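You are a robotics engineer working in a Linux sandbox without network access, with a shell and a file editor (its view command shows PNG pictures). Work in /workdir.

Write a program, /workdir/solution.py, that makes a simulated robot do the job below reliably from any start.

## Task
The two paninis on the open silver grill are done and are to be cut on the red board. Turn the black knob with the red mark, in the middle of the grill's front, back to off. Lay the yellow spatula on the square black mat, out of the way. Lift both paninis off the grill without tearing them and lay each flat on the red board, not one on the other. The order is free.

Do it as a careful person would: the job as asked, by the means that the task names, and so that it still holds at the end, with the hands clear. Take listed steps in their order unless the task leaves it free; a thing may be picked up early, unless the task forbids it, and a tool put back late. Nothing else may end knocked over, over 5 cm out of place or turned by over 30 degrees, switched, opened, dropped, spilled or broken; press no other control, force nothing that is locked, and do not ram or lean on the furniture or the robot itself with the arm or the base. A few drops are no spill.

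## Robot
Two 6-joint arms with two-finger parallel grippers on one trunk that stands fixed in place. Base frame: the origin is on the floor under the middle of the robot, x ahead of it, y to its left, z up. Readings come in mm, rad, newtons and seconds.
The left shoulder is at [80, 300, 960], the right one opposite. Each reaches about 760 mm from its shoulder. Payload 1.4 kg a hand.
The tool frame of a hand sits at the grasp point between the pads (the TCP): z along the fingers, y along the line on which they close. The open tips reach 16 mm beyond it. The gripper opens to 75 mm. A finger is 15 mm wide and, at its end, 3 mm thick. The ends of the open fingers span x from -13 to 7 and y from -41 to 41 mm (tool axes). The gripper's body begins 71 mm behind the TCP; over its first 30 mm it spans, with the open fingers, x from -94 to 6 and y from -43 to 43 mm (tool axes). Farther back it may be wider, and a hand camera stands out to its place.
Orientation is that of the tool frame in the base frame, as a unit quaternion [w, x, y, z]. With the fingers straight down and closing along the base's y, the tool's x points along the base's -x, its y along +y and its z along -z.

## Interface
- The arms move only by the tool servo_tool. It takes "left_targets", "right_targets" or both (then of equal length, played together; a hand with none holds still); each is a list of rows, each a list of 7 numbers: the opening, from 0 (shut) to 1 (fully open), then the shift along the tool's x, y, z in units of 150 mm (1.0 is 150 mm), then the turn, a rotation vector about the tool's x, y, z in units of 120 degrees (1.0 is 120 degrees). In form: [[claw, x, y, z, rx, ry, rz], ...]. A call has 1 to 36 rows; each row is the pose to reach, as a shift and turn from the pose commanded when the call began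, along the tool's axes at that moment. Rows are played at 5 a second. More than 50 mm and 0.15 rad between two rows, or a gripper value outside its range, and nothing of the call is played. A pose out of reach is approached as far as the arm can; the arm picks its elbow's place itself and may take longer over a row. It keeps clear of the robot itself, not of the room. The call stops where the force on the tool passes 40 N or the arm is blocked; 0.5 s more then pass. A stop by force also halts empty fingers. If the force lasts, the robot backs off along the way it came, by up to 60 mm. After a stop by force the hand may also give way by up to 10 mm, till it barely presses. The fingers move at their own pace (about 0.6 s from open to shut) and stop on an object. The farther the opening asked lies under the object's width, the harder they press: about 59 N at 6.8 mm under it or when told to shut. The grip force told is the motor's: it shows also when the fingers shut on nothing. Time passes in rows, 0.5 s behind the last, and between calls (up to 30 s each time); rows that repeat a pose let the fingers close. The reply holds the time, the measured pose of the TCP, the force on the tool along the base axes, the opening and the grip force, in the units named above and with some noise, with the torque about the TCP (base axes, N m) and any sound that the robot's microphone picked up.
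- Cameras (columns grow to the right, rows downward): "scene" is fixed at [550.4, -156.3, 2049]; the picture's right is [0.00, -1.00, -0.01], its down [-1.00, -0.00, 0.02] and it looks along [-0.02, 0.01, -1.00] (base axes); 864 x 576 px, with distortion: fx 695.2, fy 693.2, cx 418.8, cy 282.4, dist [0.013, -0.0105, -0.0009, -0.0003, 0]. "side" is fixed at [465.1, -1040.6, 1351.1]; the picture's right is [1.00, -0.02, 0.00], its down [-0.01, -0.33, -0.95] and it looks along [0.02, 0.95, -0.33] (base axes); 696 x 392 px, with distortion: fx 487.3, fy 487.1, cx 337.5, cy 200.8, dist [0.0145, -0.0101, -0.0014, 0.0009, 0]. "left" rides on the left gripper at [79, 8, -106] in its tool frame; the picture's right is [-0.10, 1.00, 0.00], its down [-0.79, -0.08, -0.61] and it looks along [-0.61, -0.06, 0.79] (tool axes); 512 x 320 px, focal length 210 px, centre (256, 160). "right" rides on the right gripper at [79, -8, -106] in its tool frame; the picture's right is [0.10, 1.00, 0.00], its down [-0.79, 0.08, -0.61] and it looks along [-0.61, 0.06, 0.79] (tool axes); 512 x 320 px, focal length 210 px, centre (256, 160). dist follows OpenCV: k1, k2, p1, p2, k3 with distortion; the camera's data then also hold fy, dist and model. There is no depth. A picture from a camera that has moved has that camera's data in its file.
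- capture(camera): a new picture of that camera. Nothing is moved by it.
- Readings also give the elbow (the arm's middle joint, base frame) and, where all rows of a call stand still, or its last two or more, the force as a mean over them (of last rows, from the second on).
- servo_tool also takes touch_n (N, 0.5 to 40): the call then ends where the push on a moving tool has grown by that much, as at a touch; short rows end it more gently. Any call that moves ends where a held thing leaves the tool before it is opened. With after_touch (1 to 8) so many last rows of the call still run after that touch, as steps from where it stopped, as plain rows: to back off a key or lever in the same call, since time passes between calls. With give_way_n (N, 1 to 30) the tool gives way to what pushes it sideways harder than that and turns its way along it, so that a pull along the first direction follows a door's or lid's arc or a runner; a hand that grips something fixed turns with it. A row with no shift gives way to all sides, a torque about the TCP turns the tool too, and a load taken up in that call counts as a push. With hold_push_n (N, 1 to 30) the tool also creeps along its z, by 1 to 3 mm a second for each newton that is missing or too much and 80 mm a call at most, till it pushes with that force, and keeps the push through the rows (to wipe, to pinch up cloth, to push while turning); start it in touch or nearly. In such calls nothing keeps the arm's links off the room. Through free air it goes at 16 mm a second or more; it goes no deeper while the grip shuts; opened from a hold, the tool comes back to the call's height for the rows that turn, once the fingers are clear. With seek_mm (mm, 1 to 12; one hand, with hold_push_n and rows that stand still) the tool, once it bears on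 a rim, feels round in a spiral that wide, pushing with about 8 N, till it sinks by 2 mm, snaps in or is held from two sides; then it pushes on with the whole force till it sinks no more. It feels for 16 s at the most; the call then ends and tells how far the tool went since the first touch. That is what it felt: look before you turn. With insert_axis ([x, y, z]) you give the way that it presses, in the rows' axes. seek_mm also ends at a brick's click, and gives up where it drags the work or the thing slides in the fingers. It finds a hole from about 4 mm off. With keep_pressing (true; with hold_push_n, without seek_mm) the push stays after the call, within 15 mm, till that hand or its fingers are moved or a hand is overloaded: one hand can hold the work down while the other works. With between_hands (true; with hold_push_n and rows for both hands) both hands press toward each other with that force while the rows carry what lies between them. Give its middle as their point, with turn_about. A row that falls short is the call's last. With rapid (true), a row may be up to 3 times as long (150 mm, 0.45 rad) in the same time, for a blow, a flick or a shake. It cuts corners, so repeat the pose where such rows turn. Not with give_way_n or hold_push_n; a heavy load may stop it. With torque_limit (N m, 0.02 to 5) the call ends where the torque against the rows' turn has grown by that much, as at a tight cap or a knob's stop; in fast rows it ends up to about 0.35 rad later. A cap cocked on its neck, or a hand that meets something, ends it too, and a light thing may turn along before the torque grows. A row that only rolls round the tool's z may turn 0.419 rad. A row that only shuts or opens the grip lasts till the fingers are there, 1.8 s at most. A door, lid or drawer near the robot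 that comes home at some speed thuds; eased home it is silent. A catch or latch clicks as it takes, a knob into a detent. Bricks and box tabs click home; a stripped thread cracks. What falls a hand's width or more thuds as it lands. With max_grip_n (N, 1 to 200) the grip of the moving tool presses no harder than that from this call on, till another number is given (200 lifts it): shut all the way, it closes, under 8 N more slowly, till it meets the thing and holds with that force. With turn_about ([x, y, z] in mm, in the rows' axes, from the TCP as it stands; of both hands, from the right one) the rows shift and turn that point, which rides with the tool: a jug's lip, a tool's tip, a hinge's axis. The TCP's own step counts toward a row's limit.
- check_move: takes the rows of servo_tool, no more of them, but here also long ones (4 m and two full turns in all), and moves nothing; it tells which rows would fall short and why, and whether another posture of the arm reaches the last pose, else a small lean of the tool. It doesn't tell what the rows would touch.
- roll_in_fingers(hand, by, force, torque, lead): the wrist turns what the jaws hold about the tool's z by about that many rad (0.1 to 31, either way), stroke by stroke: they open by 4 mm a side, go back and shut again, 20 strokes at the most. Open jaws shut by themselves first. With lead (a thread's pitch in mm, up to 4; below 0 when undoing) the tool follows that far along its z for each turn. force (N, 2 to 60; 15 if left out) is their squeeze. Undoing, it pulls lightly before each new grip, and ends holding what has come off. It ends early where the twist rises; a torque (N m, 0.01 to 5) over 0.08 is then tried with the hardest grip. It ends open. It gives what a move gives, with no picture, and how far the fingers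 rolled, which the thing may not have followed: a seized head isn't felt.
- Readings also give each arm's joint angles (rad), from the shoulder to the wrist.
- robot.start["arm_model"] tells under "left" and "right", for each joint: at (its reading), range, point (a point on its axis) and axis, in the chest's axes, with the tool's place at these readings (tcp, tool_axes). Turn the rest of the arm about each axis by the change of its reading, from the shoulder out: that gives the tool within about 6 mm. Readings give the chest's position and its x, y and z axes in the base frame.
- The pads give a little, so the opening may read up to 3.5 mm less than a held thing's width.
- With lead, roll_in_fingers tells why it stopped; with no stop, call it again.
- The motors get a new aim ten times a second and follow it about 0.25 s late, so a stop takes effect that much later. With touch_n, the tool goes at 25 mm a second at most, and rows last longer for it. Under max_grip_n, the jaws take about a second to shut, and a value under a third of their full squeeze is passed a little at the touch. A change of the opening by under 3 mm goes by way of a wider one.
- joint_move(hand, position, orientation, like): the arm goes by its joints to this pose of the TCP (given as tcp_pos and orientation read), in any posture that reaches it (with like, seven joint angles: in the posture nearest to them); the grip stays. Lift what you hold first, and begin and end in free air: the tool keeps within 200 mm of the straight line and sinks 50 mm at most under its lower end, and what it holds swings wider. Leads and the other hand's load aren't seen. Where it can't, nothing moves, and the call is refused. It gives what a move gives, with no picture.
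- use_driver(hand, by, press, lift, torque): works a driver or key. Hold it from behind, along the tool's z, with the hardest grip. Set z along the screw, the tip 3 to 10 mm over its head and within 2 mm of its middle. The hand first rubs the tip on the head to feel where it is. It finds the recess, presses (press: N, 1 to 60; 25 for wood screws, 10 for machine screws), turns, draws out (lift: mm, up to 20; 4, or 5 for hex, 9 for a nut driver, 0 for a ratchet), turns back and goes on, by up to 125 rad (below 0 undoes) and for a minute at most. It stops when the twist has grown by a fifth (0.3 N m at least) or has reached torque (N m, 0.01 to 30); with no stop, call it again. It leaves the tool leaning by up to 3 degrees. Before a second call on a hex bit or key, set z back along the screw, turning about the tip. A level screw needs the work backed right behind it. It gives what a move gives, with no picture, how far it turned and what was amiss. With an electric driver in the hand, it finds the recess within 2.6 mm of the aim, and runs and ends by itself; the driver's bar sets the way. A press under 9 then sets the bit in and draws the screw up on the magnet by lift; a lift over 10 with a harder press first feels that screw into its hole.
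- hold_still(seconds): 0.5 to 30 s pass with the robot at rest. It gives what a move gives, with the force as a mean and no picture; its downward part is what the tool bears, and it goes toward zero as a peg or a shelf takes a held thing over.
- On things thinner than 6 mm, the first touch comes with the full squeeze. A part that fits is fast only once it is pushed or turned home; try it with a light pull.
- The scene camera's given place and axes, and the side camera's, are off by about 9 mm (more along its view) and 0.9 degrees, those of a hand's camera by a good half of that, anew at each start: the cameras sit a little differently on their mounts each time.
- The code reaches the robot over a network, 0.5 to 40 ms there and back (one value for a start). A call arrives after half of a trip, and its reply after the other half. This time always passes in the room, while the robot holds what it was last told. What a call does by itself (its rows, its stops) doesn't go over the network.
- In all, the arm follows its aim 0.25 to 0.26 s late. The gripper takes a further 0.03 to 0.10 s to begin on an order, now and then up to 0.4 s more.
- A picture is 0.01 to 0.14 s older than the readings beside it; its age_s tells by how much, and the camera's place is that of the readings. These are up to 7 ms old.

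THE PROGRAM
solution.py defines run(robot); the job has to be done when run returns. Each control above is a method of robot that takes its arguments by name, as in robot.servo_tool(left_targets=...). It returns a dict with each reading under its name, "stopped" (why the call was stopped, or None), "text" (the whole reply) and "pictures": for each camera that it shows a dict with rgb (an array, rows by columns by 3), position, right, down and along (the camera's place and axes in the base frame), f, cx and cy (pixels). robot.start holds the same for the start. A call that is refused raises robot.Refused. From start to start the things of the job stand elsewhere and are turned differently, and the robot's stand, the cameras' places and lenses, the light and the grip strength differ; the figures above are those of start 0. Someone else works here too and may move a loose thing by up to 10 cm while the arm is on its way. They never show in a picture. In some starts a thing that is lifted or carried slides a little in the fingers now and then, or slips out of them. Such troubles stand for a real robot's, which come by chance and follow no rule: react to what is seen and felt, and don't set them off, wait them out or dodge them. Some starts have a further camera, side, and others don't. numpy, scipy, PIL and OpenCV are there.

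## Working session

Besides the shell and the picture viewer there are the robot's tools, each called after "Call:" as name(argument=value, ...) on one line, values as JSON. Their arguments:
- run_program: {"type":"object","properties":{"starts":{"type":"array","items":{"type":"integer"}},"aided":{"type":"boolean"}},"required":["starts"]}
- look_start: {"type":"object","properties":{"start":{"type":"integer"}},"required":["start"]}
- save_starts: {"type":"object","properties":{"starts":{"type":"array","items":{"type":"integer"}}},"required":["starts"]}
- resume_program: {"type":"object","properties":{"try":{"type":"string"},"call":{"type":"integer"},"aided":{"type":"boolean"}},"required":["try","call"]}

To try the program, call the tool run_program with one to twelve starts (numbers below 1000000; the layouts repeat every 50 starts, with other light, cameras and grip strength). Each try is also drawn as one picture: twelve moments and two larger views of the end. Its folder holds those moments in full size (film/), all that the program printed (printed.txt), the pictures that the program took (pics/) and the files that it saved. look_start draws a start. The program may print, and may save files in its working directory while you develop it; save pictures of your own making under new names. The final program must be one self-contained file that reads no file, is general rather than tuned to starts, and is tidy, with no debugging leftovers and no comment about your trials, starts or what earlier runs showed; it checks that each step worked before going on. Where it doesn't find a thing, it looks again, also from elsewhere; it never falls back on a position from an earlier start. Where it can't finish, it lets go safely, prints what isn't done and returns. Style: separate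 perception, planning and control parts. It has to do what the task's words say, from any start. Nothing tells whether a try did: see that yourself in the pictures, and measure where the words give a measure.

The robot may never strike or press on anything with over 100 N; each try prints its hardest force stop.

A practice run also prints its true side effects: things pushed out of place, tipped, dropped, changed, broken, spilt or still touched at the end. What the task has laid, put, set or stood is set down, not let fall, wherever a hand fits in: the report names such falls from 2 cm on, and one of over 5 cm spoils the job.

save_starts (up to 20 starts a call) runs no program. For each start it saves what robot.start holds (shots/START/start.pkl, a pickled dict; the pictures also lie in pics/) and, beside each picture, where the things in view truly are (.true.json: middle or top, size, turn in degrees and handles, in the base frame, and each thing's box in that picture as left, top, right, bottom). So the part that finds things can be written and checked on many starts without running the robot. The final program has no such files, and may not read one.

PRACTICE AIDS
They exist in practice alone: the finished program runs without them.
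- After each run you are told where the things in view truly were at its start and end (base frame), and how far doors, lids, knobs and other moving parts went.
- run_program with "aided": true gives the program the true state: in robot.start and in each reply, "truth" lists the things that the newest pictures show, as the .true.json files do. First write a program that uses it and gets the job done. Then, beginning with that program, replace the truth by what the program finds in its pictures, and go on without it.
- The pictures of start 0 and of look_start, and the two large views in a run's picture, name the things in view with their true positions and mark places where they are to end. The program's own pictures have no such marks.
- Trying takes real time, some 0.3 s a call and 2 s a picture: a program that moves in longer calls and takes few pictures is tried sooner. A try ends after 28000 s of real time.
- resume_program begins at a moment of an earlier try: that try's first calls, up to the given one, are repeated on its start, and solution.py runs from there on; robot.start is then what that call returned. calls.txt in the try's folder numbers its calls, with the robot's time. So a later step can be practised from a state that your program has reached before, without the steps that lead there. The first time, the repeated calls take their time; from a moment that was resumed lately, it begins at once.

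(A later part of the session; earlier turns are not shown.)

View /workdir/view/a.png

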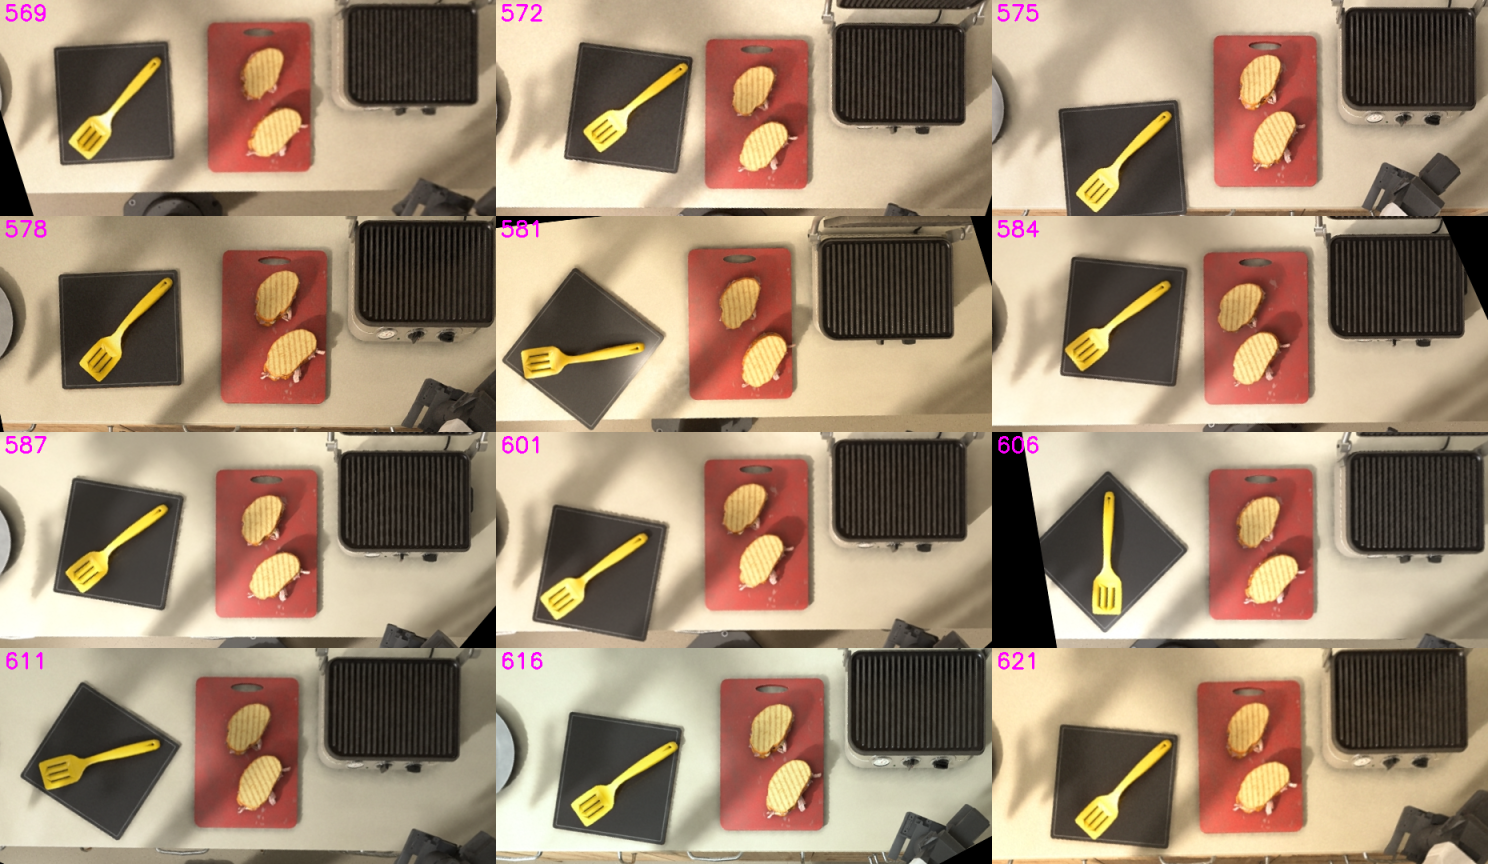

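Call:
run_program(starts=[1003,2108,3013,4118,5023,6124,7027,8132,9036,10138,11039,12120])

```text
start 1003: the program ran to its end; ended at 149 s after 85 calls; force stops 0; side effects: none; picture: runs/060_start1003/film.png
truly, at the start (base frame, mm): function dial middle [512.0, -518.0, 957.0], turned to 80.5 degrees (shut 0.0, open 80.0); high heat spatula middle [550.0, -181.0, 936.0], turned -90.0 degrees; table mat top [518.0, 241.0, 916.0], turned -91.0 degrees; panini middle [620.0, -457.0, 1024.0]; board top [550.0, -180.0, 921.0], turned 0.0 degrees; panini middle [616.0, -590.0, 1024.0]; table mat middle [518.0, 241.0, 913.0], turned -91.0 degrees; heat dial middle [512.0, -590.0, 956.0], turned to 216.0 degrees (shut 0.0, open 216.0); dinner plate middle [550.0, 600.0, 922.0], turned -90.0 degrees; top right drawer unit drawer middle [542.0, -590.0, 778.0], slid to 0.0 (shut 0.0, open 475.0); panini grill middle [650.0, -520.0, 974.0], turned -90.0 degrees; left cabinet drawer middle [542.0, 555.0, 778.0], slid to 0.0 (shut 0.0, open 475.0); plastic board middle [550.0, -180.0, 915.0], turned 0.0 degrees
truly, at the end (base frame, mm): function dial middle [512.0, -518.0, 957.0], turned to 0.5 degrees (shut 0.0, open 80.0); high heat spatula middle [525.0, 242.0, 932.0], turned -50.0 degrees; table mat top [518.0, 241.0, 916.0], turned -91.0 degrees; panini middle [612.0, -167.0, 941.0]; board top [550.0, -180.0, 921.0], turned 0.0 degrees; panini middle [473.0, -208.0, 941.0]; heat dial middle [512.0, -590.0, 956.0], turned to 216.0 degrees (shut 0.0, open 216.0); dinner plate middle [550.0, 600.0, 922.0], turned -90.0 degrees; panini grill middle [650.0, -520.0, 974.0], turned -90.0 degrees; table mat middle [518.0, 241.0, 913.0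], turned -91.0 degrees; top right drawer unit drawer middle [542.0, -590.0, 778.0], slid to 0.0 (shut 0.0, open 475.0); plastic board middle [550.0, -180.0, 915.0], turned 0.0 degrees
truly, parts that move: function dial turns from 0 (shut) to 80 (open) degrees: 80.5 at the start, 0.4 to 80.5 on the way, 0.5 at the end; heat dial turns from 0 (shut) to 216 (open) degrees: 216 at the start, 216 to 216 on the way, 216 at the end; top right drawer unit drawer slides from 0 (shut) to 475 (open) mm: 0 at the start, 0 to 0 on the way, 0 at the end; left cabinet drawer slides from 0 (shut) to 475 (open) mm: 0 at the start, 0 to 0 on the way, 0 at the end; second right drawer unit drawer slides from 0 (shut) to 475 (open) mm: 0 at the start, 0 to 0 on the way, 0 at the end; upper grill plate turns from 0 (shut) to 21 (open) degrees: 2.6 at the start, 2.1 to 2.6 on the way, 2.1 at the end; grill lid turns from 0 (shut) to 90 (open) degrees: 90 at the start, 90 to 90 on the way, 90 at the end; middle cabinet drawer slides from 0 (shut) to 475 (open) mm: 0 at the start, 0 to 0 on the way, 0 at the end

start 2108: the program ran to its end; ended at 285 s after 156 calls; force stops 0; side effects: none; picture: runs/060_start2108/film.png
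truly, at the start (base frame, mm): function dial middle [512.0, -518.0, 957.0], turned to 80.5 degrees (shut 0.0, open 80.0); high heat spatula middle [550.0, -181.0, 936.0], turned -90.0 degrees; table mat top [572.0, 245.0, 916.0], turned -75.0 degrees; panini middle [620.0, -457.0, 1024.0]; board top [550.0, -180.0, 921.0], turned 0.0 degrees; panini middle [616.0, -590.0, 1024.0]; table mat middle [572.0, 245.0, 913.0], turned -75.0 degrees; heat dial middle [512.0, -590.0, 956.0], turned to 216.0 degrees (shut 0.0, open 216.0); dinner plate middle [550.0, 600.0, 922.0], turned -90.0 degrees; top right drawer unit drawer middle [542.0, -590.0, 778.0], slid to 0.0 (shut 0.0, open 475.0); panini grill middle [650.0, -520.0, 974.0], turned -90.0 degrees; left cabinet drawer middle [542.0, 555.0, 778.0], slid to 0.0 (shut 0.0, open 475.0); plastic board middle [550.0, -180.0, 915.0], turned 0.0 degrees
truly, at the end (base frame, mm): function dial middle [512.0, -518.0, 957.0], turned to 0.1 degrees (shut 0.0, open 80.0); high heat spatula middle [568.0, 226.0, 932.0], turned -127.0 degrees; table mat top [571.0, 246.0, 916.0], turned -75.0 degrees; panini middle [613.0, -120.0, 941.0]; board top [553.0, -135.0, 921.0], turned -11.0 degrees; panini middle [485.0, -162.0, 941.0]; heat dial middle [512.0, -590.0, 956.0], turned to 216.0 degrees (shut 0.0, open 216.0); dinner plate middle [550.0, 600.0, 922.0], turned -90.0 degrees; panini grill middle [650.0, -520.0, 974.0], turned -90.0 degrees; top right drawer unit drawer middle [542.0, -590.0, 778.0], slid to 0.0 (shut 0.0, open 475.0); table mat middle [571.0, 246.0, 913.0], turned -75.0 degrees
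truly, parts that move: function dial turns from 0 (shut) to 80 (open) degrees: 80.5 at the start, 0.1 to 80.5 on the way, 0.1 at the end; heat dial turns from 0 (shut) to 216 (open) degrees: 216 at the start, 216 to 216 on the way, 216 at the end; top right drawer unit drawer slides from 0 (shut) to 475 (open) mm: 0 at the start, 0 to 0 on the way, 0 at the end; left cabinet drawer slides from 0 (shut) to 475 (open) mm: 0 at the start, 0 to 0 on the way, 0 at the end; second right drawer unit drawer slides from 0 (shut) to 475 (open) mm: 0 at the start, 0 to 0 on the way, 0 at the end; upper grill plate turns from 0 (shut) to 21 (open) degrees: 2.6 at the start, 2.1 to 2.6 on the way, 2.1 at the end; grill lid turns from 0 (shut) to 90 (open) degrees: 90 at the start, 90 to 90 on the way, 90 at the end; middle cabinet drawer slides from 0 (shut) to 475 (open) mm: 0 at the start, 0 to 0 on the way, 0 at the end
spatula: it has rolled over and needs another hold
spatula: the right hand fell short of its aim
spatula: the right hand fell short of its aim
spatula: the right hand fell short of its aim
spatula: the right hand fell short of its aim
spatula: the right hand fell short of its aim
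spatula: the right hand fell short of its aim
spatula: the right hand fell short of its aim

start 3013: the program ran to its end; ended at 157 s after 96 calls; force stops 0; side effects: none; picture: runs/060_start3013/film.png
truly, at the start (base frame, mm): function dial middle [512.0, -518.0, 957.0], turned to 80.5 degrees (shut 0.0, open 80.0); high heat spatula middle [550.0, -181.0, 936.0], turned -90.0 degrees; table mat top [474.0, 192.0, 916.0], turned -166.0 degrees; panini middle [620.0, -457.0, 1024.0]; board top [550.0, -180.0, 921.0], turned 0.0 degrees; panini middle [616.0, -590.0, 1024.0]; table mat middle [474.0, 192.0, 913.0], turned -166.0 degrees; heat dial middle [512.0, -590.0, 956.0], turned to 216.0 degrees (shut 0.0, open 216.0); dinner plate middle [550.0, 600.0, 922.0], turned -90.0 degrees; top right drawer unit drawer middle [542.0, -590.0, 778.0], slid to 0.0 (shut 0.0, open 475.0); panini grill middle [650.0, -520.0, 974.0], turned -90.0 degrees; left cabinet drawer middle [542.0, 555.0, 778.0], slid to 0.0 (shut 0.0, open 475.0); plastic board middle [550.0, -180.0, 915.0], turned 0.0 degrees
truly, at the end (base frame, mm): function dial middle [512.0, -518.0, 957.0], turned to -0.8 degrees (shut 0.0, open 80.0); high heat spatula middle [475.0, 181.0, 932.0], turned -28.0 degrees; table mat top [474.0, 188.0, 916.0], turned -166.0 degrees; panini middle [608.0, -169.0, 941.0]; board top [550.0, -180.0, 921.0], turned 0.0 degrees; panini middle [466.0, -213.0, 941.0]; heat dial middle [512.0, -590.0, 956.0], turned to 216.0 degrees (shut 0.0, open 216.0); dinner plate middle [550.0, 600.0, 922.0], turned -90.0 degrees; panini grill middle [650.0, -520.0, 974.0], turned -90.0 degrees; top right drawer unit drawer middle [542.0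, -590.0, 778.0], slid to 0.0 (shut 0.0, open 475.0); table mat middle [474.0, 188.0, 913.0], turned -166.0 degrees; drip drawer middle [660.0, -632.0, 929.0], slid to 0.0 (shut 0.0, open 95.0); plastic board middle [550.0, -180.0, 915.0], turned 0.0 degrees
truly, parts that move: function dial turns from 0 (shut) to 80 (open) degrees: 80.5 at the start, -0.8 to 80.5 on the way, -0.8 at the end; heat dial turns from 0 (shut) to 216 (open) degrees: 216 at the start, 216 to 216 on the way, 216 at the end; top right drawer unit drawer slides from 0 (shut) to 475 (open) mm: 0 at the start, 0 to 0 on the way, 0 at the end; left cabinet drawer slides from 0 (shut) to 475 (open) mm: 0 at the start, 0 to 0 on the way, 0 at the end; drip drawer slides from 0 (shut) to 95 (open) mm: 0 at the start, 0 to 0 on the way, 0 at the end; second right drawer unit drawer slides from 0 (shut) to 475 (open) mm: 0 at the start, 0 to 0 on the way, 0 at the end; upper grill plate turns from 0 (shut) to 21 (open) degrees: 2.6 at the start, 2 to 2.6 on the way, 2 at the end; grill lid turns from 0 (shut) to 90 (open) degrees: 90 at the start, 90 to 90 on the way, 90 at the end

start 4118: the program ran to its end; ended at 155 s after 92 calls; force stops 0; side effects: none; picture: runs/060_start4118/film.png
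truly, at the start (base frame, mm): function dial middle [512.0, -518.0, 957.0], turned to 80.5 degrees (shut 0.0, open 80.0); high heat spatula middle [550.0, -181.0, 936.0], turned -90.0 degrees; table mat top [483.0, 235.0, 916.0], turned 25.0 degrees; panini middle [620.0, -457.0, 1024.0]; board top [550.0, -180.0, 921.0], turned 0.0 degrees; panini middle [616.0, -590.0, 1024.0]; table mat middle [483.0, 235.0, 913.0], turned 25.0 degrees; heat dial middle [512.0, -590.0, 956.0], turned to 216.0 degrees (shut 0.0, open 216.0); dinner plate middle [550.0, 600.0, 922.0], turned -90.0 degrees; top right drawer unit drawer middle [542.0, -590.0, 778.0], slid to 0.0 (shut 0.0, open 475.0); panini grill middle [650.0, -520.0, 974.0], turned -90.0 degrees; left cabinet drawer middle [542.0, 555.0, 778.0], slid to 0.0 (shut 0.0, open 475.0); plastic board middle [550.0, -180.0, 915.0], turned 0.0 degrees
truly, at the end (base frame, mm): function dial middle [512.0, -518.0, 957.0], turned to -0.5 degrees (shut 0.0, open 80.0); high heat spatula middle [472.0, 223.0, 932.0], turned -17.0 degrees; table mat top [484.0, 230.0, 916.0], turned 25.0 degrees; panini middle [601.0, -160.0, 941.0]; board top [550.0, -180.0, 921.0], turned 0.0 degrees; panini middle [460.0, -210.0, 941.0]; heat dial middle [512.0, -590.0, 956.0], turned to 216.0 degrees (shut 0.0, open 216.0); dinner plate middle [550.0, 600.0, 922.0], turned -90.0 degrees; table mat middle [484.0, 230.0, 913.0], turned 25.0 degrees; panini grill middle [650.0, -520.0, 974.0], turned -90.0 degrees; top right drawer unit drawer middle [542.0, -590.0, 778.0], slid to 0.0 (shut 0.0, open 475.0)
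truly, parts that move: function dial turns from 0 (shut) to 80 (open) degrees: 80.5 at the start, -0.5 to 80.5 on the way, -0.5 at the end; heat dial turns from 0 (shut) to 216 (open) degrees: 216 at the start, 216 to 216 on the way, 216 at the end; top right drawer unit drawer slides from 0 (shut) to 475 (open) mm: 0 at the start, 0 to 0 on the way, 0 at the end; left cabinet drawer slides from 0 (shut) to 475 (open) mm: 0 at the start, 0 to 0 on the way, 0 at the end; second right drawer unit drawer slides from 0 (shut) to 475 (open) mm: 0 at the start, 0 to 0 on the way, 0 at the end; upper grill plate turns from 0 (shut) to 21 (open) degrees: 2.6 at the start, 2 to 2.6 on the way, 2 at the end; grill lid turns from 0 (shut) to 90 (open) degrees: 90 at the start, 90 to 90 on the way, 90 at the end; middle cabinet drawer slides from 0 (shut) to 475 (open) mm: 0 at the start, 0 to 0 on the way, 0 at the end

start 5023: the program ran to its end; ended at 156 s after 90 calls; force stops 0; side effects: none; picture: runs/060_start5023/film.png
truly, at the start (base frame, mm): function dial middle [512.0, -518.0, 957.0], turned to 80.5 degrees (shut 0.0, open 80.0); high heat spatula middle [550.0, -181.0, 936.0], turned -90.0 degrees; table mat top [574.0, 172.0, 916.0], turned -65.0 degrees; panini middle [620.0, -457.0, 1024.0]; board top [550.0, -180.0, 921.0], turned 0.0 degrees; panini middle [616.0, -590.0, 1024.0]; heat dial middle [512.0, -590.0, 956.0], turned to 216.0 degrees (shut 0.0, open 216.0); table mat middle [574.0, 172.0, 913.0], turned -65.0 degrees; dinner plate middle [550.0, 600.0, 922.0], turned -90.0 degrees; top right drawer unit drawer middle [542.0, -590.0, 778.0], slid to 0.0 (shut 0.0, open 475.0); panini grill middle [650.0, -520.0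, 974.0], turned -90.0 degrees; left cabinet drawer middle [542.0, 555.0, 778.0], slid to 0.0 (shut 0.0, open 475.0); plastic board middle [550.0, -180.0, 915.0], turned 0.0 degrees
truly, at the end (base frame, mm): function dial middle [512.0, -518.0, 957.0], turned to 0.5 degrees (shut 0.0, open 80.0); high heat spatula middle [565.0, 142.0, 932.0], turned -110.0 degrees; table mat top [574.0, 172.0, 916.0], turned -65.0 degrees; panini middle [607.0, -177.0, 941.0]; board top [550.0, -180.0, 921.0], turned 0.0 degrees; panini middle [467.0, -203.0, 941.0]; heat dial middle [512.0, -590.0, 956.0], turned to 216.0 degrees (shut 0.0, open 216.0); dinner plate middle [550.0, 600.0, 922.0], turned -90.0 degrees; panini grill middle [650.0, -520.0, 974.0], turned -90.0 degrees; left cabinet drawer middle [542.0, 555.0, 778.0], slid to 0.0 (shut 0.0, open 475.0); top right drawer unit drawer middle [542.0, -590.0, 778.0], slid to 0.0 (shut 0.0, open 475.0); drip drawer middle [660.0, -632.0, 929.0], slid to 0.0 (shut 0.0, open 95.0); plastic board middle [550.0, -180.0, 915.0], turned 0.0 degrees
truly, parts that move: function dial turns from 0 (shut) to 80 (open) degrees: 80.5 at the start, 0.5 to 80.5 on the way, 0.5 at the end; heat dial turns from 0 (shut) to 216 (open) degrees: 216 at the start, 216 to 216 on the way, 216 at the end; top right drawer unit drawer slides from 0 (shut) to 475 (open) mm: 0 at the start, 0 to 0 on the way, 0 at the end; left cabinet drawer slides from 0 (shut) to 475 (open) mm: 0 at the start, 0 to 0 on the way, 0 at the end; drip drawer slides from 0 (shut) to 95 (open) mm: 0 at the start, 0 to 0 on the way, 0 at the end; second right drawer unit drawer slides from 0 (shut) to 475 (open) mm: 0 at the start, 0 to 0 on the way, 0 at the end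; upper grill plate turns from 0 (shut) to 21 (open) degrees: 2.6 at the start, 2.1 to 2.6 on the way, 2.1 at the end; grill lid turns from 0 (shut) to 90 (open) degrees: 90 at the start, 90 to 90 on the way, 90 at the end

start 6124: the program ran to its end; ended at 163 s after 98 calls; force stops 0; side effects: none; picture: runs/060_start6124/film.png
truly, at the start (base frame, mm): function dial middle [512.0, -518.0, 957.0], turned to 80.5 degrees (shut 0.0, open 80.0); high heat spatula middle [550.0, -181.0, 936.0], turned -90.0 degrees; table mat top [482.0, 249.0, 916.0], turned 12.0 degrees; panini middle [620.0, -457.0, 1024.0]; board top [550.0, -180.0, 921.0], turned 0.0 degrees; panini middle [616.0, -590.0, 1024.0]; table mat middle [482.0, 249.0, 913.0], turned 12.0 degrees; heat dial middle [512.0, -590.0, 956.0], turned to 216.0 degrees (shut 0.0, open 216.0); dinner plate middle [550.0, 600.0, 922.0], turned -90.0 degrees; top right drawer unit drawer middle [542.0, -590.0, 778.0], slid to 0.0 (shut 0.0, open 475.0); panini grill middle [650.0, -520.0, 974.0], turned -90.0 degrees; left cabinet drawer middle [542.0, 555.0, 778.0], slid to 0.0 (shut 0.0, open 475.0); plastic board middle [550.0, -180.0, 915.0], turned 0.0 degrees
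truly, at the end (base frame, mm): function dial middle [512.0, -518.0, 957.0], turned to -0.0 degrees (shut 0.0, open 80.0); high heat spatula middle [489.0, 256.0, 932.0], turned -28.0 degrees; table mat top [486.0, 254.0, 916.0], turned 12.0 degrees; panini middle [615.0, -158.0, 941.0]; board top [550.0, -180.0, 921.0], turned 0.0 degrees; panini middle [480.0, -194.0, 941.0]; heat dial middle [512.0, -590.0, 956.0], turned to 216.0 degrees (shut 0.0, open 216.0); dinner plate middle [550.0, 600.0, 922.0], turned -90.0 degrees; table mat middle [486.0, 254.0, 913.0], turned 12.0 degrees; panini grill middle [650.0, -520.0, 974.0], turned -90.0 degrees; top right drawer unit drawer middle [542.0, -590.0, 778.0], slid to 0.0 (shut 0.0, open 475.0); drip drawer middle [660.0, -632.0, 929.0], slid to 0.0 (shut 0.0, open 95.0)
truly, parts that move: function dial turns from 0 (shut) to 80 (open) degrees: 80.5 at the start, -0.1 to 80.5 on the way, -0 at the end; heat dial turns from 0 (shut) to 216 (open) degrees: 216 at the start, 216 to 216 on the way, 216 at the end; top right drawer unit drawer slides from 0 (shut) to 475 (open) mm: 0 at the start, 0 to 0 on the way, 0 at the end; left cabinet drawer slides from 0 (shut) to 475 (open) mm: 0 at the start, 0 to 0 on the way, 0 at the end; drip drawer slides from 0 (shut) to 95 (open) mm: 0 at the start, 0 to 0 on the way, 0 at the end; second right drawer unit drawer slides from 0 (shut) to 475 (open) mm: 0 at the start, 0 to 0 on the way, 0 at the end; upper grill plate turns from 0 (shut) to 21 (open) degrees: 2.6 at the start, 2 to 2.6 on the way, 2 at the end; grill lid turns from 0 (shut) to 90 (open) degrees: 90 at the start, 90 to 90 on the way, 90 at the end

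start 7027: the program ran to its end; ended at 221 s after 123 calls; force stops 0; side effects: none; picture: runs/060_start7027/film.png
truly, at the start (base frame, mm): function dial middle [512.0, -568.0, 957.0], turned to 80.5 degrees (shut 0.0, open 80.0); high heat spatula middle [550.0, -231.0, 936.0], turned -90.0 degrees; table mat top [527.0, 217.0, 916.0], turned 89.0 degrees; panini middle [620.0, -507.0, 1024.0]; board top [550.0, -230.0, 921.0], turned 0.0 degrees; panini middle [616.0, -640.0, 1024.0]; table mat middle [527.0, 217.0, 913.0], turned 89.0 degrees; heat dial middle [512.0, -640.0, 956.0], turned to 216.0 degrees (shut 0.0, open 216.0); dinner plate middle [550.0, 550.0, 922.0], turned -90.0 degrees; left cabinet drawer middle [542.0, 505.0, 778.0], slid to 0.0 (shut 0.0, open 475.0); plastic board middle [550.0, -230.0, 915.0], turned 0.0 degrees; panini grill middle [650.0, -570.0, 974.0], turned -90.0 degrees; top right drawer unit drawer middle [542.0, -640.0, 778.0], slid to 0.0 (shut 0.0, open 475.0)
truly, at the end (base frame, mm): function dial middle [512.0, -568.0, 957.0], turned to -0.8 degrees (shut 0.0, open 80.0); high heat spatula middle [535.0, 203.0, 932.0], turned -44.0 degrees; table mat top [527.0, 217.0, 916.0], turned 89.0 degrees; panini middle [610.0, -223.0, 941.0]; board top [550.0, -230.0, 921.0], turned 0.0 degrees; panini middle [464.0, -258.0, 941.0]; heat dial middle [512.0, -640.0, 956.0], turned to 216.0 degrees (shut 0.0, open 216.0); dinner plate middle [550.0, 550.0, 922.0], turned -90.0 degrees; panini grill middle [650.0, -570.0, 974.0], turned -90.0 degrees; table mat middle [527.0, 217.0, 913.0], turned 89.0 degrees; plastic board middle [550.0, -230.0, 915.0], turned 0.0 degrees; top right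 drawer unit drawer middle [542.0, -640.0, 778.0], slid to 0.0 (shut 0.0, open 475.0); drip drawer middle [660.0, -682.0, 929.0], slid to 0.0 (shut 0.0, open 95.0)
truly, parts that move: function dial turns from 0 (shut) to 80 (open) degrees: 80.5 at the start, -1.4 to 80.5 on the way, -0.8 at the end; heat dial turns from 0 (shut) to 216 (open) degrees: 216 at the start, 216 to 216 on the way, 216 at the end; left cabinet drawer slides from 0 (shut) to 475 (open) mm: 0 at the start, 0 to 0 on the way, 0 at the end; top right drawer unit drawer slides from 0 (shut) to 475 (open) mm: 0 at the start, 0 to 0 on the way, 0 at the end; drip drawer slides from 0 (shut) to 95 (open) mm: 0 at the start, 0 to 0 on the way, 0 at the end; second right drawer unit drawer slides from 0 (shut) to 475 (open) mm: 0 at the start, 0 to 0 on the way, 0 at the end; upper grill plate turns from 0 (shut) to 21 (open) degrees: 2.6 at the start, 2.1 to 2.6 on the way, 2.1 at the end; grill lid turns from 0 (shut) to 90 (open) degrees: 90 at the start, 90 to 90 on the way, 90 at the end
spatula: stopped in row 11 (right hand): the held thing left the tool; the commanded pose is now the measured one
spatula: stopped in row 12 (left hand): the held thing left the tool; the commanded pose is now the measured one

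start 8132: the program ran to its end; ended at 133 s after 78 calls; force stops 0; side effects: none; picture: runs/060_start8132/film.png
truly, at the start (base frame, mm): function dial middle [512.0, -568.0, 957.0], turned to 80.5 degrees (shut 0.0, open 80.0); high heat spatula middle [550.0, -231.0, 936.0], turned -90.0 degrees; table mat top [457.0, 126.0, 916.0], turned -110.0 degrees; panini middle [620.0, -507.0, 1024.0]; board top [550.0, -230.0, 921.0], turned 0.0 degrees; panini middle [616.0, -640.0, 1024.0]; table mat middle [457.0, 126.0, 913.0], turned -110.0 degrees; heat dial middle [512.0, -640.0, 956.0], turned to 216.0 degrees (shut 0.0, open 216.0); dinner plate middle [550.0, 550.0, 922.0], turned -90.0 degrees; left cabinet drawer middle [542.0, 505.0, 778.0], slid to 0.0 (shut 0.0, open 475.0); plastic board middle [550.0, -230.0, 915.0], turned 0.0 degrees; panini grill middle [650.0, -570.0, 974.0], turned -90.0 degrees; top right drawer unit drawer middle [542.0, -640.0, 778.0], slid to 0.0 (shut 0.0, open 475.0)
truly, at the end (base frame, mm): function dial middle [512.0, -568.0, 957.0], turned to -0.8 degrees (shut 0.0, open 80.0); high heat spatula middle [459.0, 101.0, 932.0], turned -57.0 degrees; table mat top [457.0, 126.0, 916.0], turned -110.0 degrees; panini middle [603.0, -218.0, 941.0]; board top [550.0, -230.0, 921.0], turned 0.0 degrees; panini middle [466.0, -265.0, 941.0]; heat dial middle [512.0, -640.0, 956.0], turned to 216.0 degrees (shut 0.0, open 216.0); dinner plate middle [550.0, 550.0, 922.0], turned -90.0 degrees; left cabinet drawer middle [542.0, 505.0, 778.0], slid to 0.0 (shut 0.0, open 475.0); panini grill middle [650.0, -570.0, 974.0], turned -90.0 degrees; plastic board middle [550.0, -230.0, 915.0],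 turned 0.0 degrees; top right drawer unit drawer middle [542.0, -640.0, 778.0], slid to 0.0 (shut 0.0, open 475.0); table mat middle [457.0, 126.0, 913.0], turned -110.0 degrees
truly, parts that move: function dial turns from 0 (shut) to 80 (open) degrees: 80.5 at the start, -0.9 to 80.5 on the way, -0.8 at the end; heat dial turns from 0 (shut) to 216 (open) degrees: 216 at the start, 216 to 216 on the way, 216 at the end; left cabinet drawer slides from 0 (shut) to 475 (open) mm: 0 at the start, 0 to 0 on the way, 0 at the end; top right drawer unit drawer slides from 0 (shut) to 475 (open) mm: 0 at the start, 0 to 0 on the way, 0 at the end; second right drawer unit drawer slides from 0 (shut) to 475 (open) mm: 0 at the start, 0 to 0 on the way, 0 at the end; upper grill plate turns from 0 (shut) to 21 (open) degrees: 2.6 at the start, 1.9 to 2.6 on the way, 1.9 at the end; grill lid turns from 0 (shut) to 90 (open) degrees: 90 at the start, 90 to 90 on the way, 90 at the end; middle cabinet drawer slides from 0 (shut) to 475 (open) mm: 0 at the start, 0 to 0 on the way, 0 at the end

start 9036: the program ran to its end; ended at 146 s after 87 calls; force stops 0; side effects: none; picture: runs/060_start9036/film.png
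truly, at the start (base frame, mm): function dial middle [512.0, -518.0, 957.0], turned to 80.5 degrees (shut 0.0, open 80.0); high heat spatula middle [550.0, -181.0, 936.0], turned -90.0 degrees; table mat top [524.0, 159.0, 916.0], turned 75.0 degrees; panini middle [620.0, -457.0, 1024.0]; board top [550.0, -180.0, 921.0], turned 0.0 degrees; panini middle [616.0, -590.0, 1024.0]; table mat middle [524.0, 159.0, 913.0], turned 75.0 degrees; heat dial middle [512.0, -590.0, 956.0], turned to 216.0 degrees (shut 0.0, open 216.0); dinner plate middle [550.0, 600.0, 922.0], turned -90.0 degrees; panini grill middle [650.0, -520.0, 974.0], turned -90.0 degrees; top right drawer unit drawer middle [542.0, -590.0, 778.0], slid to 0.0 (shut 0.0, open 475.0); plastic board middle [550.0, -180.0, 915.0], turned 0.0 degrees; left cabinet drawer middle [542.0, 555.0, 778.0], slid to 0.0 (shut 0.0, open 475.0)
truly, at the end (base frame, mm): function dial middle [512.0, -518.0, 957.0], turned to -0.4 degrees (shut 0.0, open 80.0); high heat spatula middle [520.0, 145.0, 932.0], turned -150.0 degrees; table mat top [524.0, 159.0, 916.0], turned 75.0 degrees; panini middle [606.0, -186.0, 941.0]; board top [550.0, -180.0, 921.0], turned 0.0 degrees; panini middle [457.0, -239.0, 941.0]; heat dial middle [512.0, -590.0, 956.0], turned to 216.0 degrees (shut 0.0, open 216.0); dinner plate middle [550.0, 600.0, 922.0], turned -90.0 degrees; panini grill middle [650.0, -520.0, 974.0], turned -90.0 degrees; left cabinet drawer middle [542.0, 555.0, 778.0], slid to 0.0 (shut 0.0, open 475.0); top right drawer unit drawer middle [542.0, -590.0, 778.0], slid to 0.0 (shut 0.0, open 475.0); plastic board middle [550.0, -180.0, 915.0], turned 0.0 degrees; table mat middle [524.0, 159.0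, 913.0], turned 75.0 degrees
truly, parts that move: function dial turns from 0 (shut) to 80 (open) degrees: 80.5 at the start, -2.6 to 80.5 on the way, -0.4 at the end; heat dial turns from 0 (shut) to 216 (open) degrees: 216 at the start, 216 to 216 on the way, 216 at the end; top right drawer unit drawer slides from 0 (shut) to 475 (open) mm: 0 at the start, 0 to 0 on the way, 0 at the end; left cabinet drawer slides from 0 (shut) to 475 (open) mm: 0 at the start, 0 to 0 on the way, 0 at the end; second right drawer unit drawer slides from 0 (shut) to 475 (open) mm: 0 at the start, 0 to 0 on the way, 0 at the end; upper grill plate turns from 0 (shut) to 21 (open) degrees: 2.6 at the start, 2.1 to 2.6 on the way, 2.1 at the end; grill lid turns from 0 (shut) to 90 (open) degrees: 90 at the start, 90 to 90 on the way, 90 at the end; middle cabinet drawer slides from 0 (shut) to 475 (open) mm: 0 at the start, 0 to 0 on the way, 0 at the end

start 10138: the program ran to its end; ended at 149 s after 88 calls; force stops 0; side effects: none; picture: runs/060_start10138/film.png
truly, at the start (base frame, mm): function dial middle [512.0, -518.0, 957.0], turned to 80.5 degrees (shut 0.0, open 80.0); high heat spatula middle [550.0, -181.0, 936.0], turned -90.0 degrees; table mat top [525.0, 159.0, 916.0], turned -4.0 degrees; panini middle [620.0, -457.0, 1024.0]; board top [550.0, -180.0, 921.0], turned 0.0 degrees; panini middle [616.0, -590.0, 1024.0]; table mat middle [525.0, 159.0, 913.0], turned -4.0 degrees; heat dial middle [512.0, -590.0, 956.0], turned to 216.0 degrees (shut 0.0, open 216.0); dinner plate middle [550.0, 600.0, 922.0], turned -90.0 degrees; top right drawer unit drawer middle [542.0, -590.0, 778.0], slid to 0.0 (shut 0.0, open 475.0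); panini grill middle [650.0, -520.0, 974.0], turned -90.0 degrees; left cabinet drawer middle [542.0, 555.0, 778.0], slid to 0.0 (shut 0.0, open 475.0); plastic board middle [550.0, -180.0, 915.0], turned 0.0 degrees
truly, at the end (base frame, mm): function dial middle [512.0, -518.0, 957.0], turned to -0.2 degrees (shut 0.0, open 80.0); high heat spatula middle [527.0, 143.0, 932.0], turned -51.0 degrees; table mat top [525.0, 158.0, 916.0], turned -4.0 degrees; panini middle [605.0, -169.0, 941.0]; board top [550.0, -180.0, 921.0], turned 0.0 degrees; panini middle [467.0, -217.0, 941.0]; heat dial middle [512.0, -590.0, 956.0], turned to 216.0 degrees (shut 0.0, open 216.0); dinner plate middle [550.0, 600.0, 922.0], turned -90.0 degrees; panini grill middle [650.0, -520.0, 974.0], turned -90.0 degrees; top right drawer unit drawer middle [542.0, -590.0, 778.0], slid to 0.0 (shut 0.0, open 475.0); drip drawer middle [660.0, -632.0, 929.0], slid to 0.0 (shut 0.0, open 95.0); plastic board middle [550.0, -180.0, 915.0], turned 0.0 degrees
truly, parts that move: function dial turns from 0 (shut) to 80 (open) degrees: 80.5 at the start, -0.2 to 80.5 on the way, -0.2 at the end; heat dial turns from 0 (shut) to 216 (open) degrees: 216 at the start, 216 to 216 on the way, 216 at the end; top right drawer unit drawer slides from 0 (shut) to 475 (open) mm: 0 at the start, 0 to 0 on the way, 0 at the end; left cabinet drawer slides from 0 (shut) to 475 (open) mm: 0 at the start, 0 to 0 on the way, 0 at the end; drip drawer slides from 0 (shut) to 95 (open) mm: 0 at the start, 0 to 0 on the way, 0 at the end; second right drawer unit drawer slides from 0 (shut) to 475 (open) mm: 0 at the start, 0 to 0 on the way, 0 at the end; upper grill plate turns from 0 (shut) to 21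 (open) degrees: 2.6 at the start, 2.1 to 2.6 on the way, 2.1 at the end; grill lid turns from 0 (shut) to 90 (open) degrees: 90 at the start, 90 to 90 on the way, 90 at the end

start 11039: the program ran to its end; ended at 152 s after 92 calls; force stops 0; side effects: none; picture: runs/060_start11039/film.png
truly, at the start (base frame, mm): function dial middle [512.0, -518.0, 957.0], turned to 80.5 degrees (shut 0.0, open 80.0); high heat spatula middle [550.0, -181.0, 936.0], turned -90.0 degrees; table mat top [515.0, 207.0, 916.0], turned 16.0 degrees; panini middle [620.0, -457.0, 1024.0]; board top [550.0, -180.0, 921.0], turned 0.0 degrees; panini middle [616.0, -590.0, 1024.0]; table mat middle [515.0, 207.0, 913.0], turned 16.0 degrees; heat dial middle [512.0, -590.0, 956.0], turned to 216.0 degrees (shut 0.0, open 216.0); dinner plate middle [550.0, 600.0, 922.0], turned -90.0 degrees; panini grill middle [650.0, -520.0, 974.0], turned -90.0 degrees; top right drawer unit drawer middle [542.0, -590.0, 778.0], slid to 0.0 (shut 0.0, open 475.0); plastic board middle [550.0, -180.0, 915.0], turned 0.0 degrees; left cabinet drawer middle [542.0, 555.0, 778.0], slid to 0.0 (shut 0.0, open 475.0)
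truly, at the end (base frame, mm): function dial middle [512.0, -518.0, 957.0], turned to -0.3 degrees (shut 0.0, open 80.0); high heat spatula middle [518.0, 192.0, 932.0], turned -29.0 degrees; table mat top [515.0, 205.0, 916.0], turned 16.0 degrees; panini middle [609.0, -183.0, 941.0]; board top [550.0, -180.0, 921.0], turned 0.0 degrees; panini middle [472.0, -221.0, 941.0]; heat dial middle [512.0, -590.0, 956.0], turned to 216.0 degrees (shut 0.0, open 216.0); dinner plate middle [550.0, 600.0, 922.0], turned -90.0 degrees; panini grill middle [650.0, -520.0, 974.0], turned -90.0 degrees; top right drawer unit drawer middle [542.0, -590.0, 778.0], slid to 0.0 (shut 0.0, open 475.0); table mat middle [515.0, 205.0, 913.0], turned 16.0 degrees; drip drawer middle [660.0, -632.0, 929.0], slid to 0.0 (shut 0.0, open 95.0); plastic board middle [550.0, -180.0, 915.0], turned 0.0 degrees
truly, parts that move: function dial turns from 0 (shut) to 80 (open) degrees: 80.5 at the start, -0.4 to 80.5 on the way, -0.3 at the end; heat dial turns from 0 (shut) to 216 (open) degrees: 216 at the start, 216 to 216 on the way, 216 at the end; top right drawer unit drawer slides from 0 (shut) to 475 (open) mm: 0 at the start, 0 to 0 on the way, 0 at the end; left cabinet drawer slides from 0 (shut) to 475 (open) mm: 0 at the start, 0 to 0 on the way, 0 at the end; drip drawer slides from 0 (shut) to 95 (open) mm: 0 at the start, 0 to 0 on the way, 0 at the end; second right drawer unit drawer slides from 0 (shut) to 475 (open) mm: 0 at the start, 0 to 0 on the way, 0 at the end; upper grill plate turns from 0 (shut) to 21 (open) degrees: 2.6 at the start, 2.1 to 2.6 on the way, 2.1 at the end; grill lid turns from 0 (shut) to 90 (open) degrees: 90 at the start, 90 to 90 on the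 way, 90 at the end

start 12120: the program ran to its end; ended at 132 s after 78 calls; force stops 0; side effects: none; picture: runs/060_start12120/film.png
truly, at the start (base frame, mm): function dial middle [512.0, -518.0, 957.0], turned to 80.5 degrees (shut 0.0, open 80.0); high heat spatula middle [550.0, -181.0, 936.0], turned -90.0 degrees; table mat top [447.0, 156.0, 916.0], turned -158.0 degrees; panini middle [620.0, -457.0, 1024.0]; board top [550.0, -180.0, 921.0], turned 0.0 degrees; panini middle [616.0, -590.0, 1024.0]; table mat middle [447.0, 156.0, 913.0], turned -158.0 degrees; heat dial middle [512.0, -590.0, 956.0], turned to 216.0 degrees (shut 0.0, open 216.0); dinner plate middle [550.0, 600.0, 922.0], turned -90.0 degrees; top right drawer unit drawer middle [542.0, -590.0, 778.0], slid to 0.0 (shut 0.0, open 475.0); panini grill middle [650.0, -520.0, 974.0], turned -90.0 degrees; left cabinet drawer middle [542.0, 555.0, 778.0], slid to 0.0 (shut 0.0, open 475.0); plastic board middle [550.0, -180.0, 915.0], turned 0.0 degrees
truly, at the end (base frame, mm): function dial middle [512.0, -518.0, 957.0], turned to -0.2 degrees (shut 0.0, open 80.0); high heat spatula middle [465.0, 146.0, 932.0], turned -32.0 degrees; table mat top [447.0, 156.0, 916.0], turned -158.0 degrees; panini middle [609.0, -169.0, 941.0]; board top [551.0, -180.0, 921.0], turned 0.0 degrees; panini middle [470.0, -193.0, 941.0]; heat dial middle [512.0, -590.0, 956.0], turned to 216.0 degrees (shut 0.0, open 216.0); dinner plate middle [550.0, 600.0, 922.0], turned -90.0 degrees; panini grill middle [650.0, -520.0, 974.0], turned -90.0 degrees; top right drawer unit drawer middle [542.0, -590.0, 778.0], slid to 0.0 (shut 0.0, open 475.0); left cabinet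 drawer middle [542.0, 555.0, 778.0], slid to 0.0 (shut 0.0, open 475.0); table mat middle [447.0, 156.0, 913.0], turned -158.0 degrees; plastic board middle [551.0, -180.0, 915.0], turned 0.0 degrees
truly, parts that move: function dial turns from 0 (shut) to 80 (open) degrees: 80.5 at the start, -0.2 to 80.5 on the way, -0.2 at the end; heat dial turns from 0 (shut) to 216 (open) degrees: 216 at the start, 216 to 216 on the way, 216 at the end; top right drawer unit drawer slides from 0 (shut) to 475 (open) mm: 0 at the start, 0 to 0 on the way, 0 at the end; left cabinet drawer slides from 0 (shut) to 475 (open) mm: 0 at the start, 0 to 0 on the way, 0 at the end; second right drawer unit drawer slides from 0 (shut) to 475 (open) mm: 0 at the start, 0 to 0 on the way, 0 at the end; upper grill plate turns from 0 (shut) to 21 (open) degrees: 2.6 at the start, 2.1 to 2.6 on the way, 2.1 at the end; grill lid turns from 0 (shut) to 90 (open) degrees: 90 at the start, 90 to 90 on the way, 90 at the end; middle cabinet drawer slides from 0 (shut) to 475 (open) mm: 0 at the start, 0 to 0 on the way, 0 at the end
```

View /workdir/runs/060_start2108/film.png

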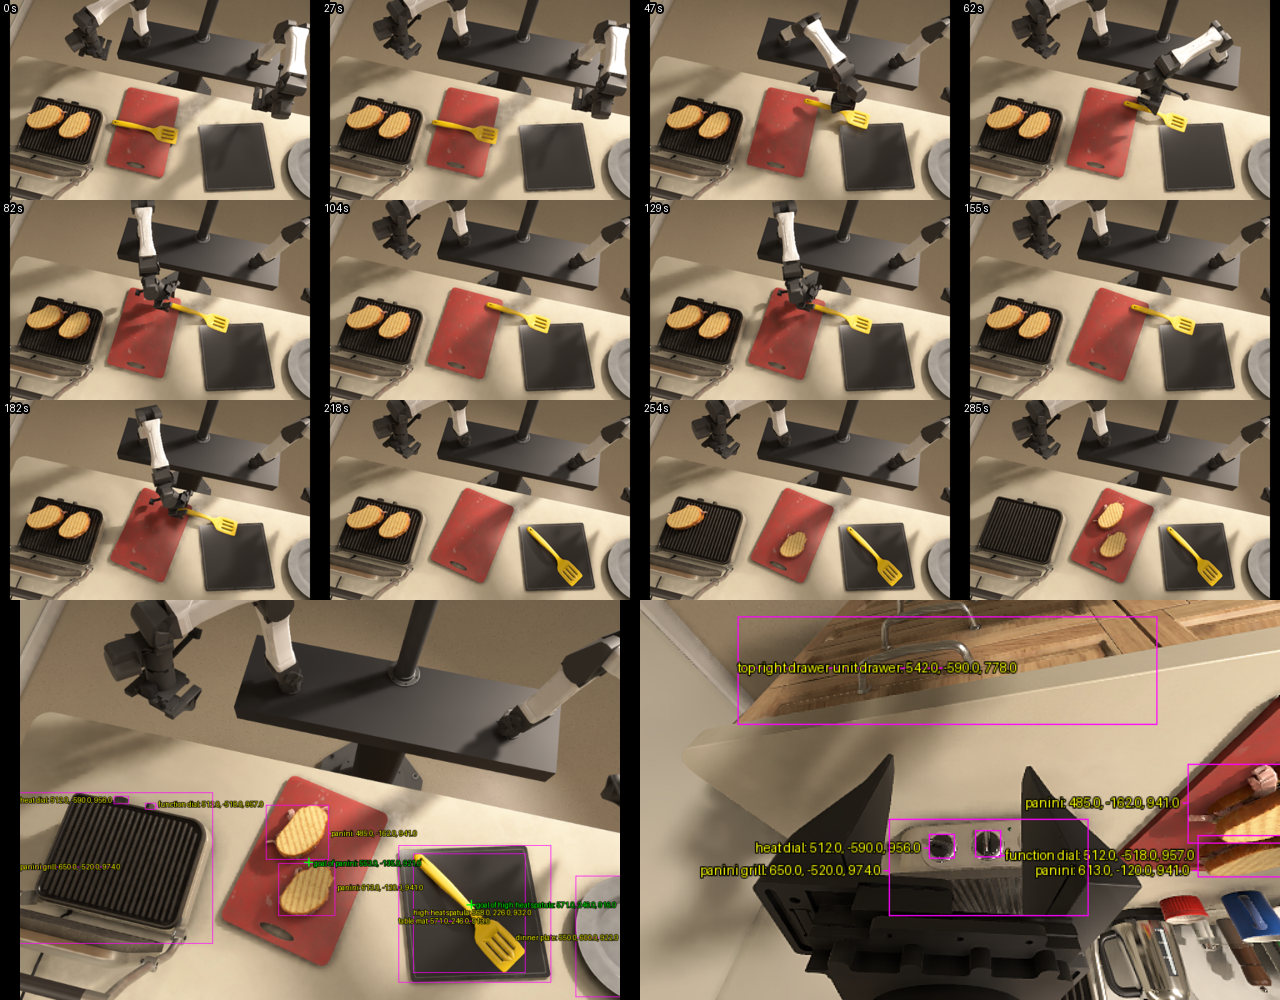

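```bash
cd /workdir; cut -c1-110 runs/060_start2108/calls.txt | sed -n 1,110p; ls runs/060_start2108/pics | grep png | tr '\n' ' '
```

```text
1 4.0 s servo_tool
2 4.0 s capture
3 8.6 s servo_tool
4 9.3 s servo_tool
5 9.3 s capture
6 10.8 s servo_tool
7 11.9 s servo_tool
8 12.6 s servo_tool
9 14.5 s servo_tool
10 20.4 s servo_tool
11 21.1 s servo_tool
12 22.4 s servo_tool
13 23.3 s servo_tool
14 25.0 s servo_tool
15 25.0 s capture
16 26.9 s servo_tool
17 29.0 s servo_tool
18 29.0 s capture
19 35.4 s servo_tool
20 35.4 s capture
21 37.2 s servo_tool
22 38.9 s servo_tool
23 39.6 s servo_tool
24 41.7 s servo_tool
25 43.6 s servo_tool
26 47.0 s servo_tool
27 47.0 s capture
28 49.3 s servo_tool
29 50.2 s servo_tool
30 51.3 s servo_tool
31 56.0 s servo_tool
32 56.0 s capture
33 62.4 s servo_tool
34 62.4 s capture
35 63.6 s servo_tool
36 64.7 s servo_tool
37 69.4 s servo_tool
38 69.4 s capture
39 75.7 s servo_tool
40 75.7 s capture
41 77.2 s servo_tool
42 78.0 s servo_tool
43 79.9 s servo_tool
44 80.6 s servo_tool
45 81.7 s servo_tool
46 86.2 s servo_tool
47 86.2 s capture
48 92.6 s servo_tool
49 92.6 s capture
50 94.1 s servo_tool
51 94.8 s servo_tool
52 96.7 s servo_tool
53 97.9 s servo_tool
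54 99.1 s servo_tool
55 103.6 s servo_tool
56 103.6 s capture
57 109.8 s servo_tool
58 109.8 s capture
59 111.4 s servo_tool
60 112.1 s servo_tool
61 114.0 s servo_tool
62 115.2 s servo_tool
63 116.3 s servo_tool
64 120.9 s servo_tool
65 120.9 s capture
66 127.1 s servo_tool
67 127.1 s capture
68 128.7 s servo_tool
69 129.4 s servo_tool
70 131.3 s servo_tool
71 132.0 s servo_tool
72 133.1 s servo_tool
73 137.6 s servo_tool
74 137.7 s capture
75 143.9 s servo_tool
76 143.9 s capture
77 145.4 s servo_tool
78 146.1 s servo_tool
79 148.0 s servo_tool
80 149.1 s servo_tool
81 150.2 s servo_tool
82 154.7 s servo_tool
83 154.7 s capture
84 161.1 s servo_tool
85 161.1 s capture
86 162.6 s servo_tool
87 163.3 s servo_tool
88 165.2 s servo_tool
89 166.2 s servo_tool
90 167.3 s servo_tool
91 171.9 s servo_tool
92 171.9 s capture
93 178.2 s servo_tool
94 178.2 s capture
95 179.7 s servo_tool
96 180.4 s servo_tool
97 182.3 s servo_tool
98 183.6 s servo_tool
99 184.7 s servo_tool
100 189.2 s servo_tool
101 189.2 s capture
102 195.5 s servo_tool
103 195.5 s capture
104 197.0 s servo_tool
105 197.7 s servo_tool
106 199.6 s servo_tool
107 202.2 s servo_tool
108 203.1 s servo_tool
109 205.0 s servo_tool
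110 207.7 s servo_tool
000_left.png 000_right.png 000_scene.png 000_side.png 002_right.png 006_right.png 018_right.png 022_scene.png 025_right.png 034_scene.png 040_scene.png 043_left.png 048_scene.png 051_right.png 059_scene.png 062_right.png 071_scene.png 074_right.png 082_scene.png 084_right.png 093_scene.png 095_right.png 104_scene.png 106_right.png 114_scene.png 116_right.png 124_scene.png 126_right.png 135_scene.png 140_scene.png 142_right.png 157_scene.png 164_scene.png 166_right.png 177_scene.png 183_scene.png 
```

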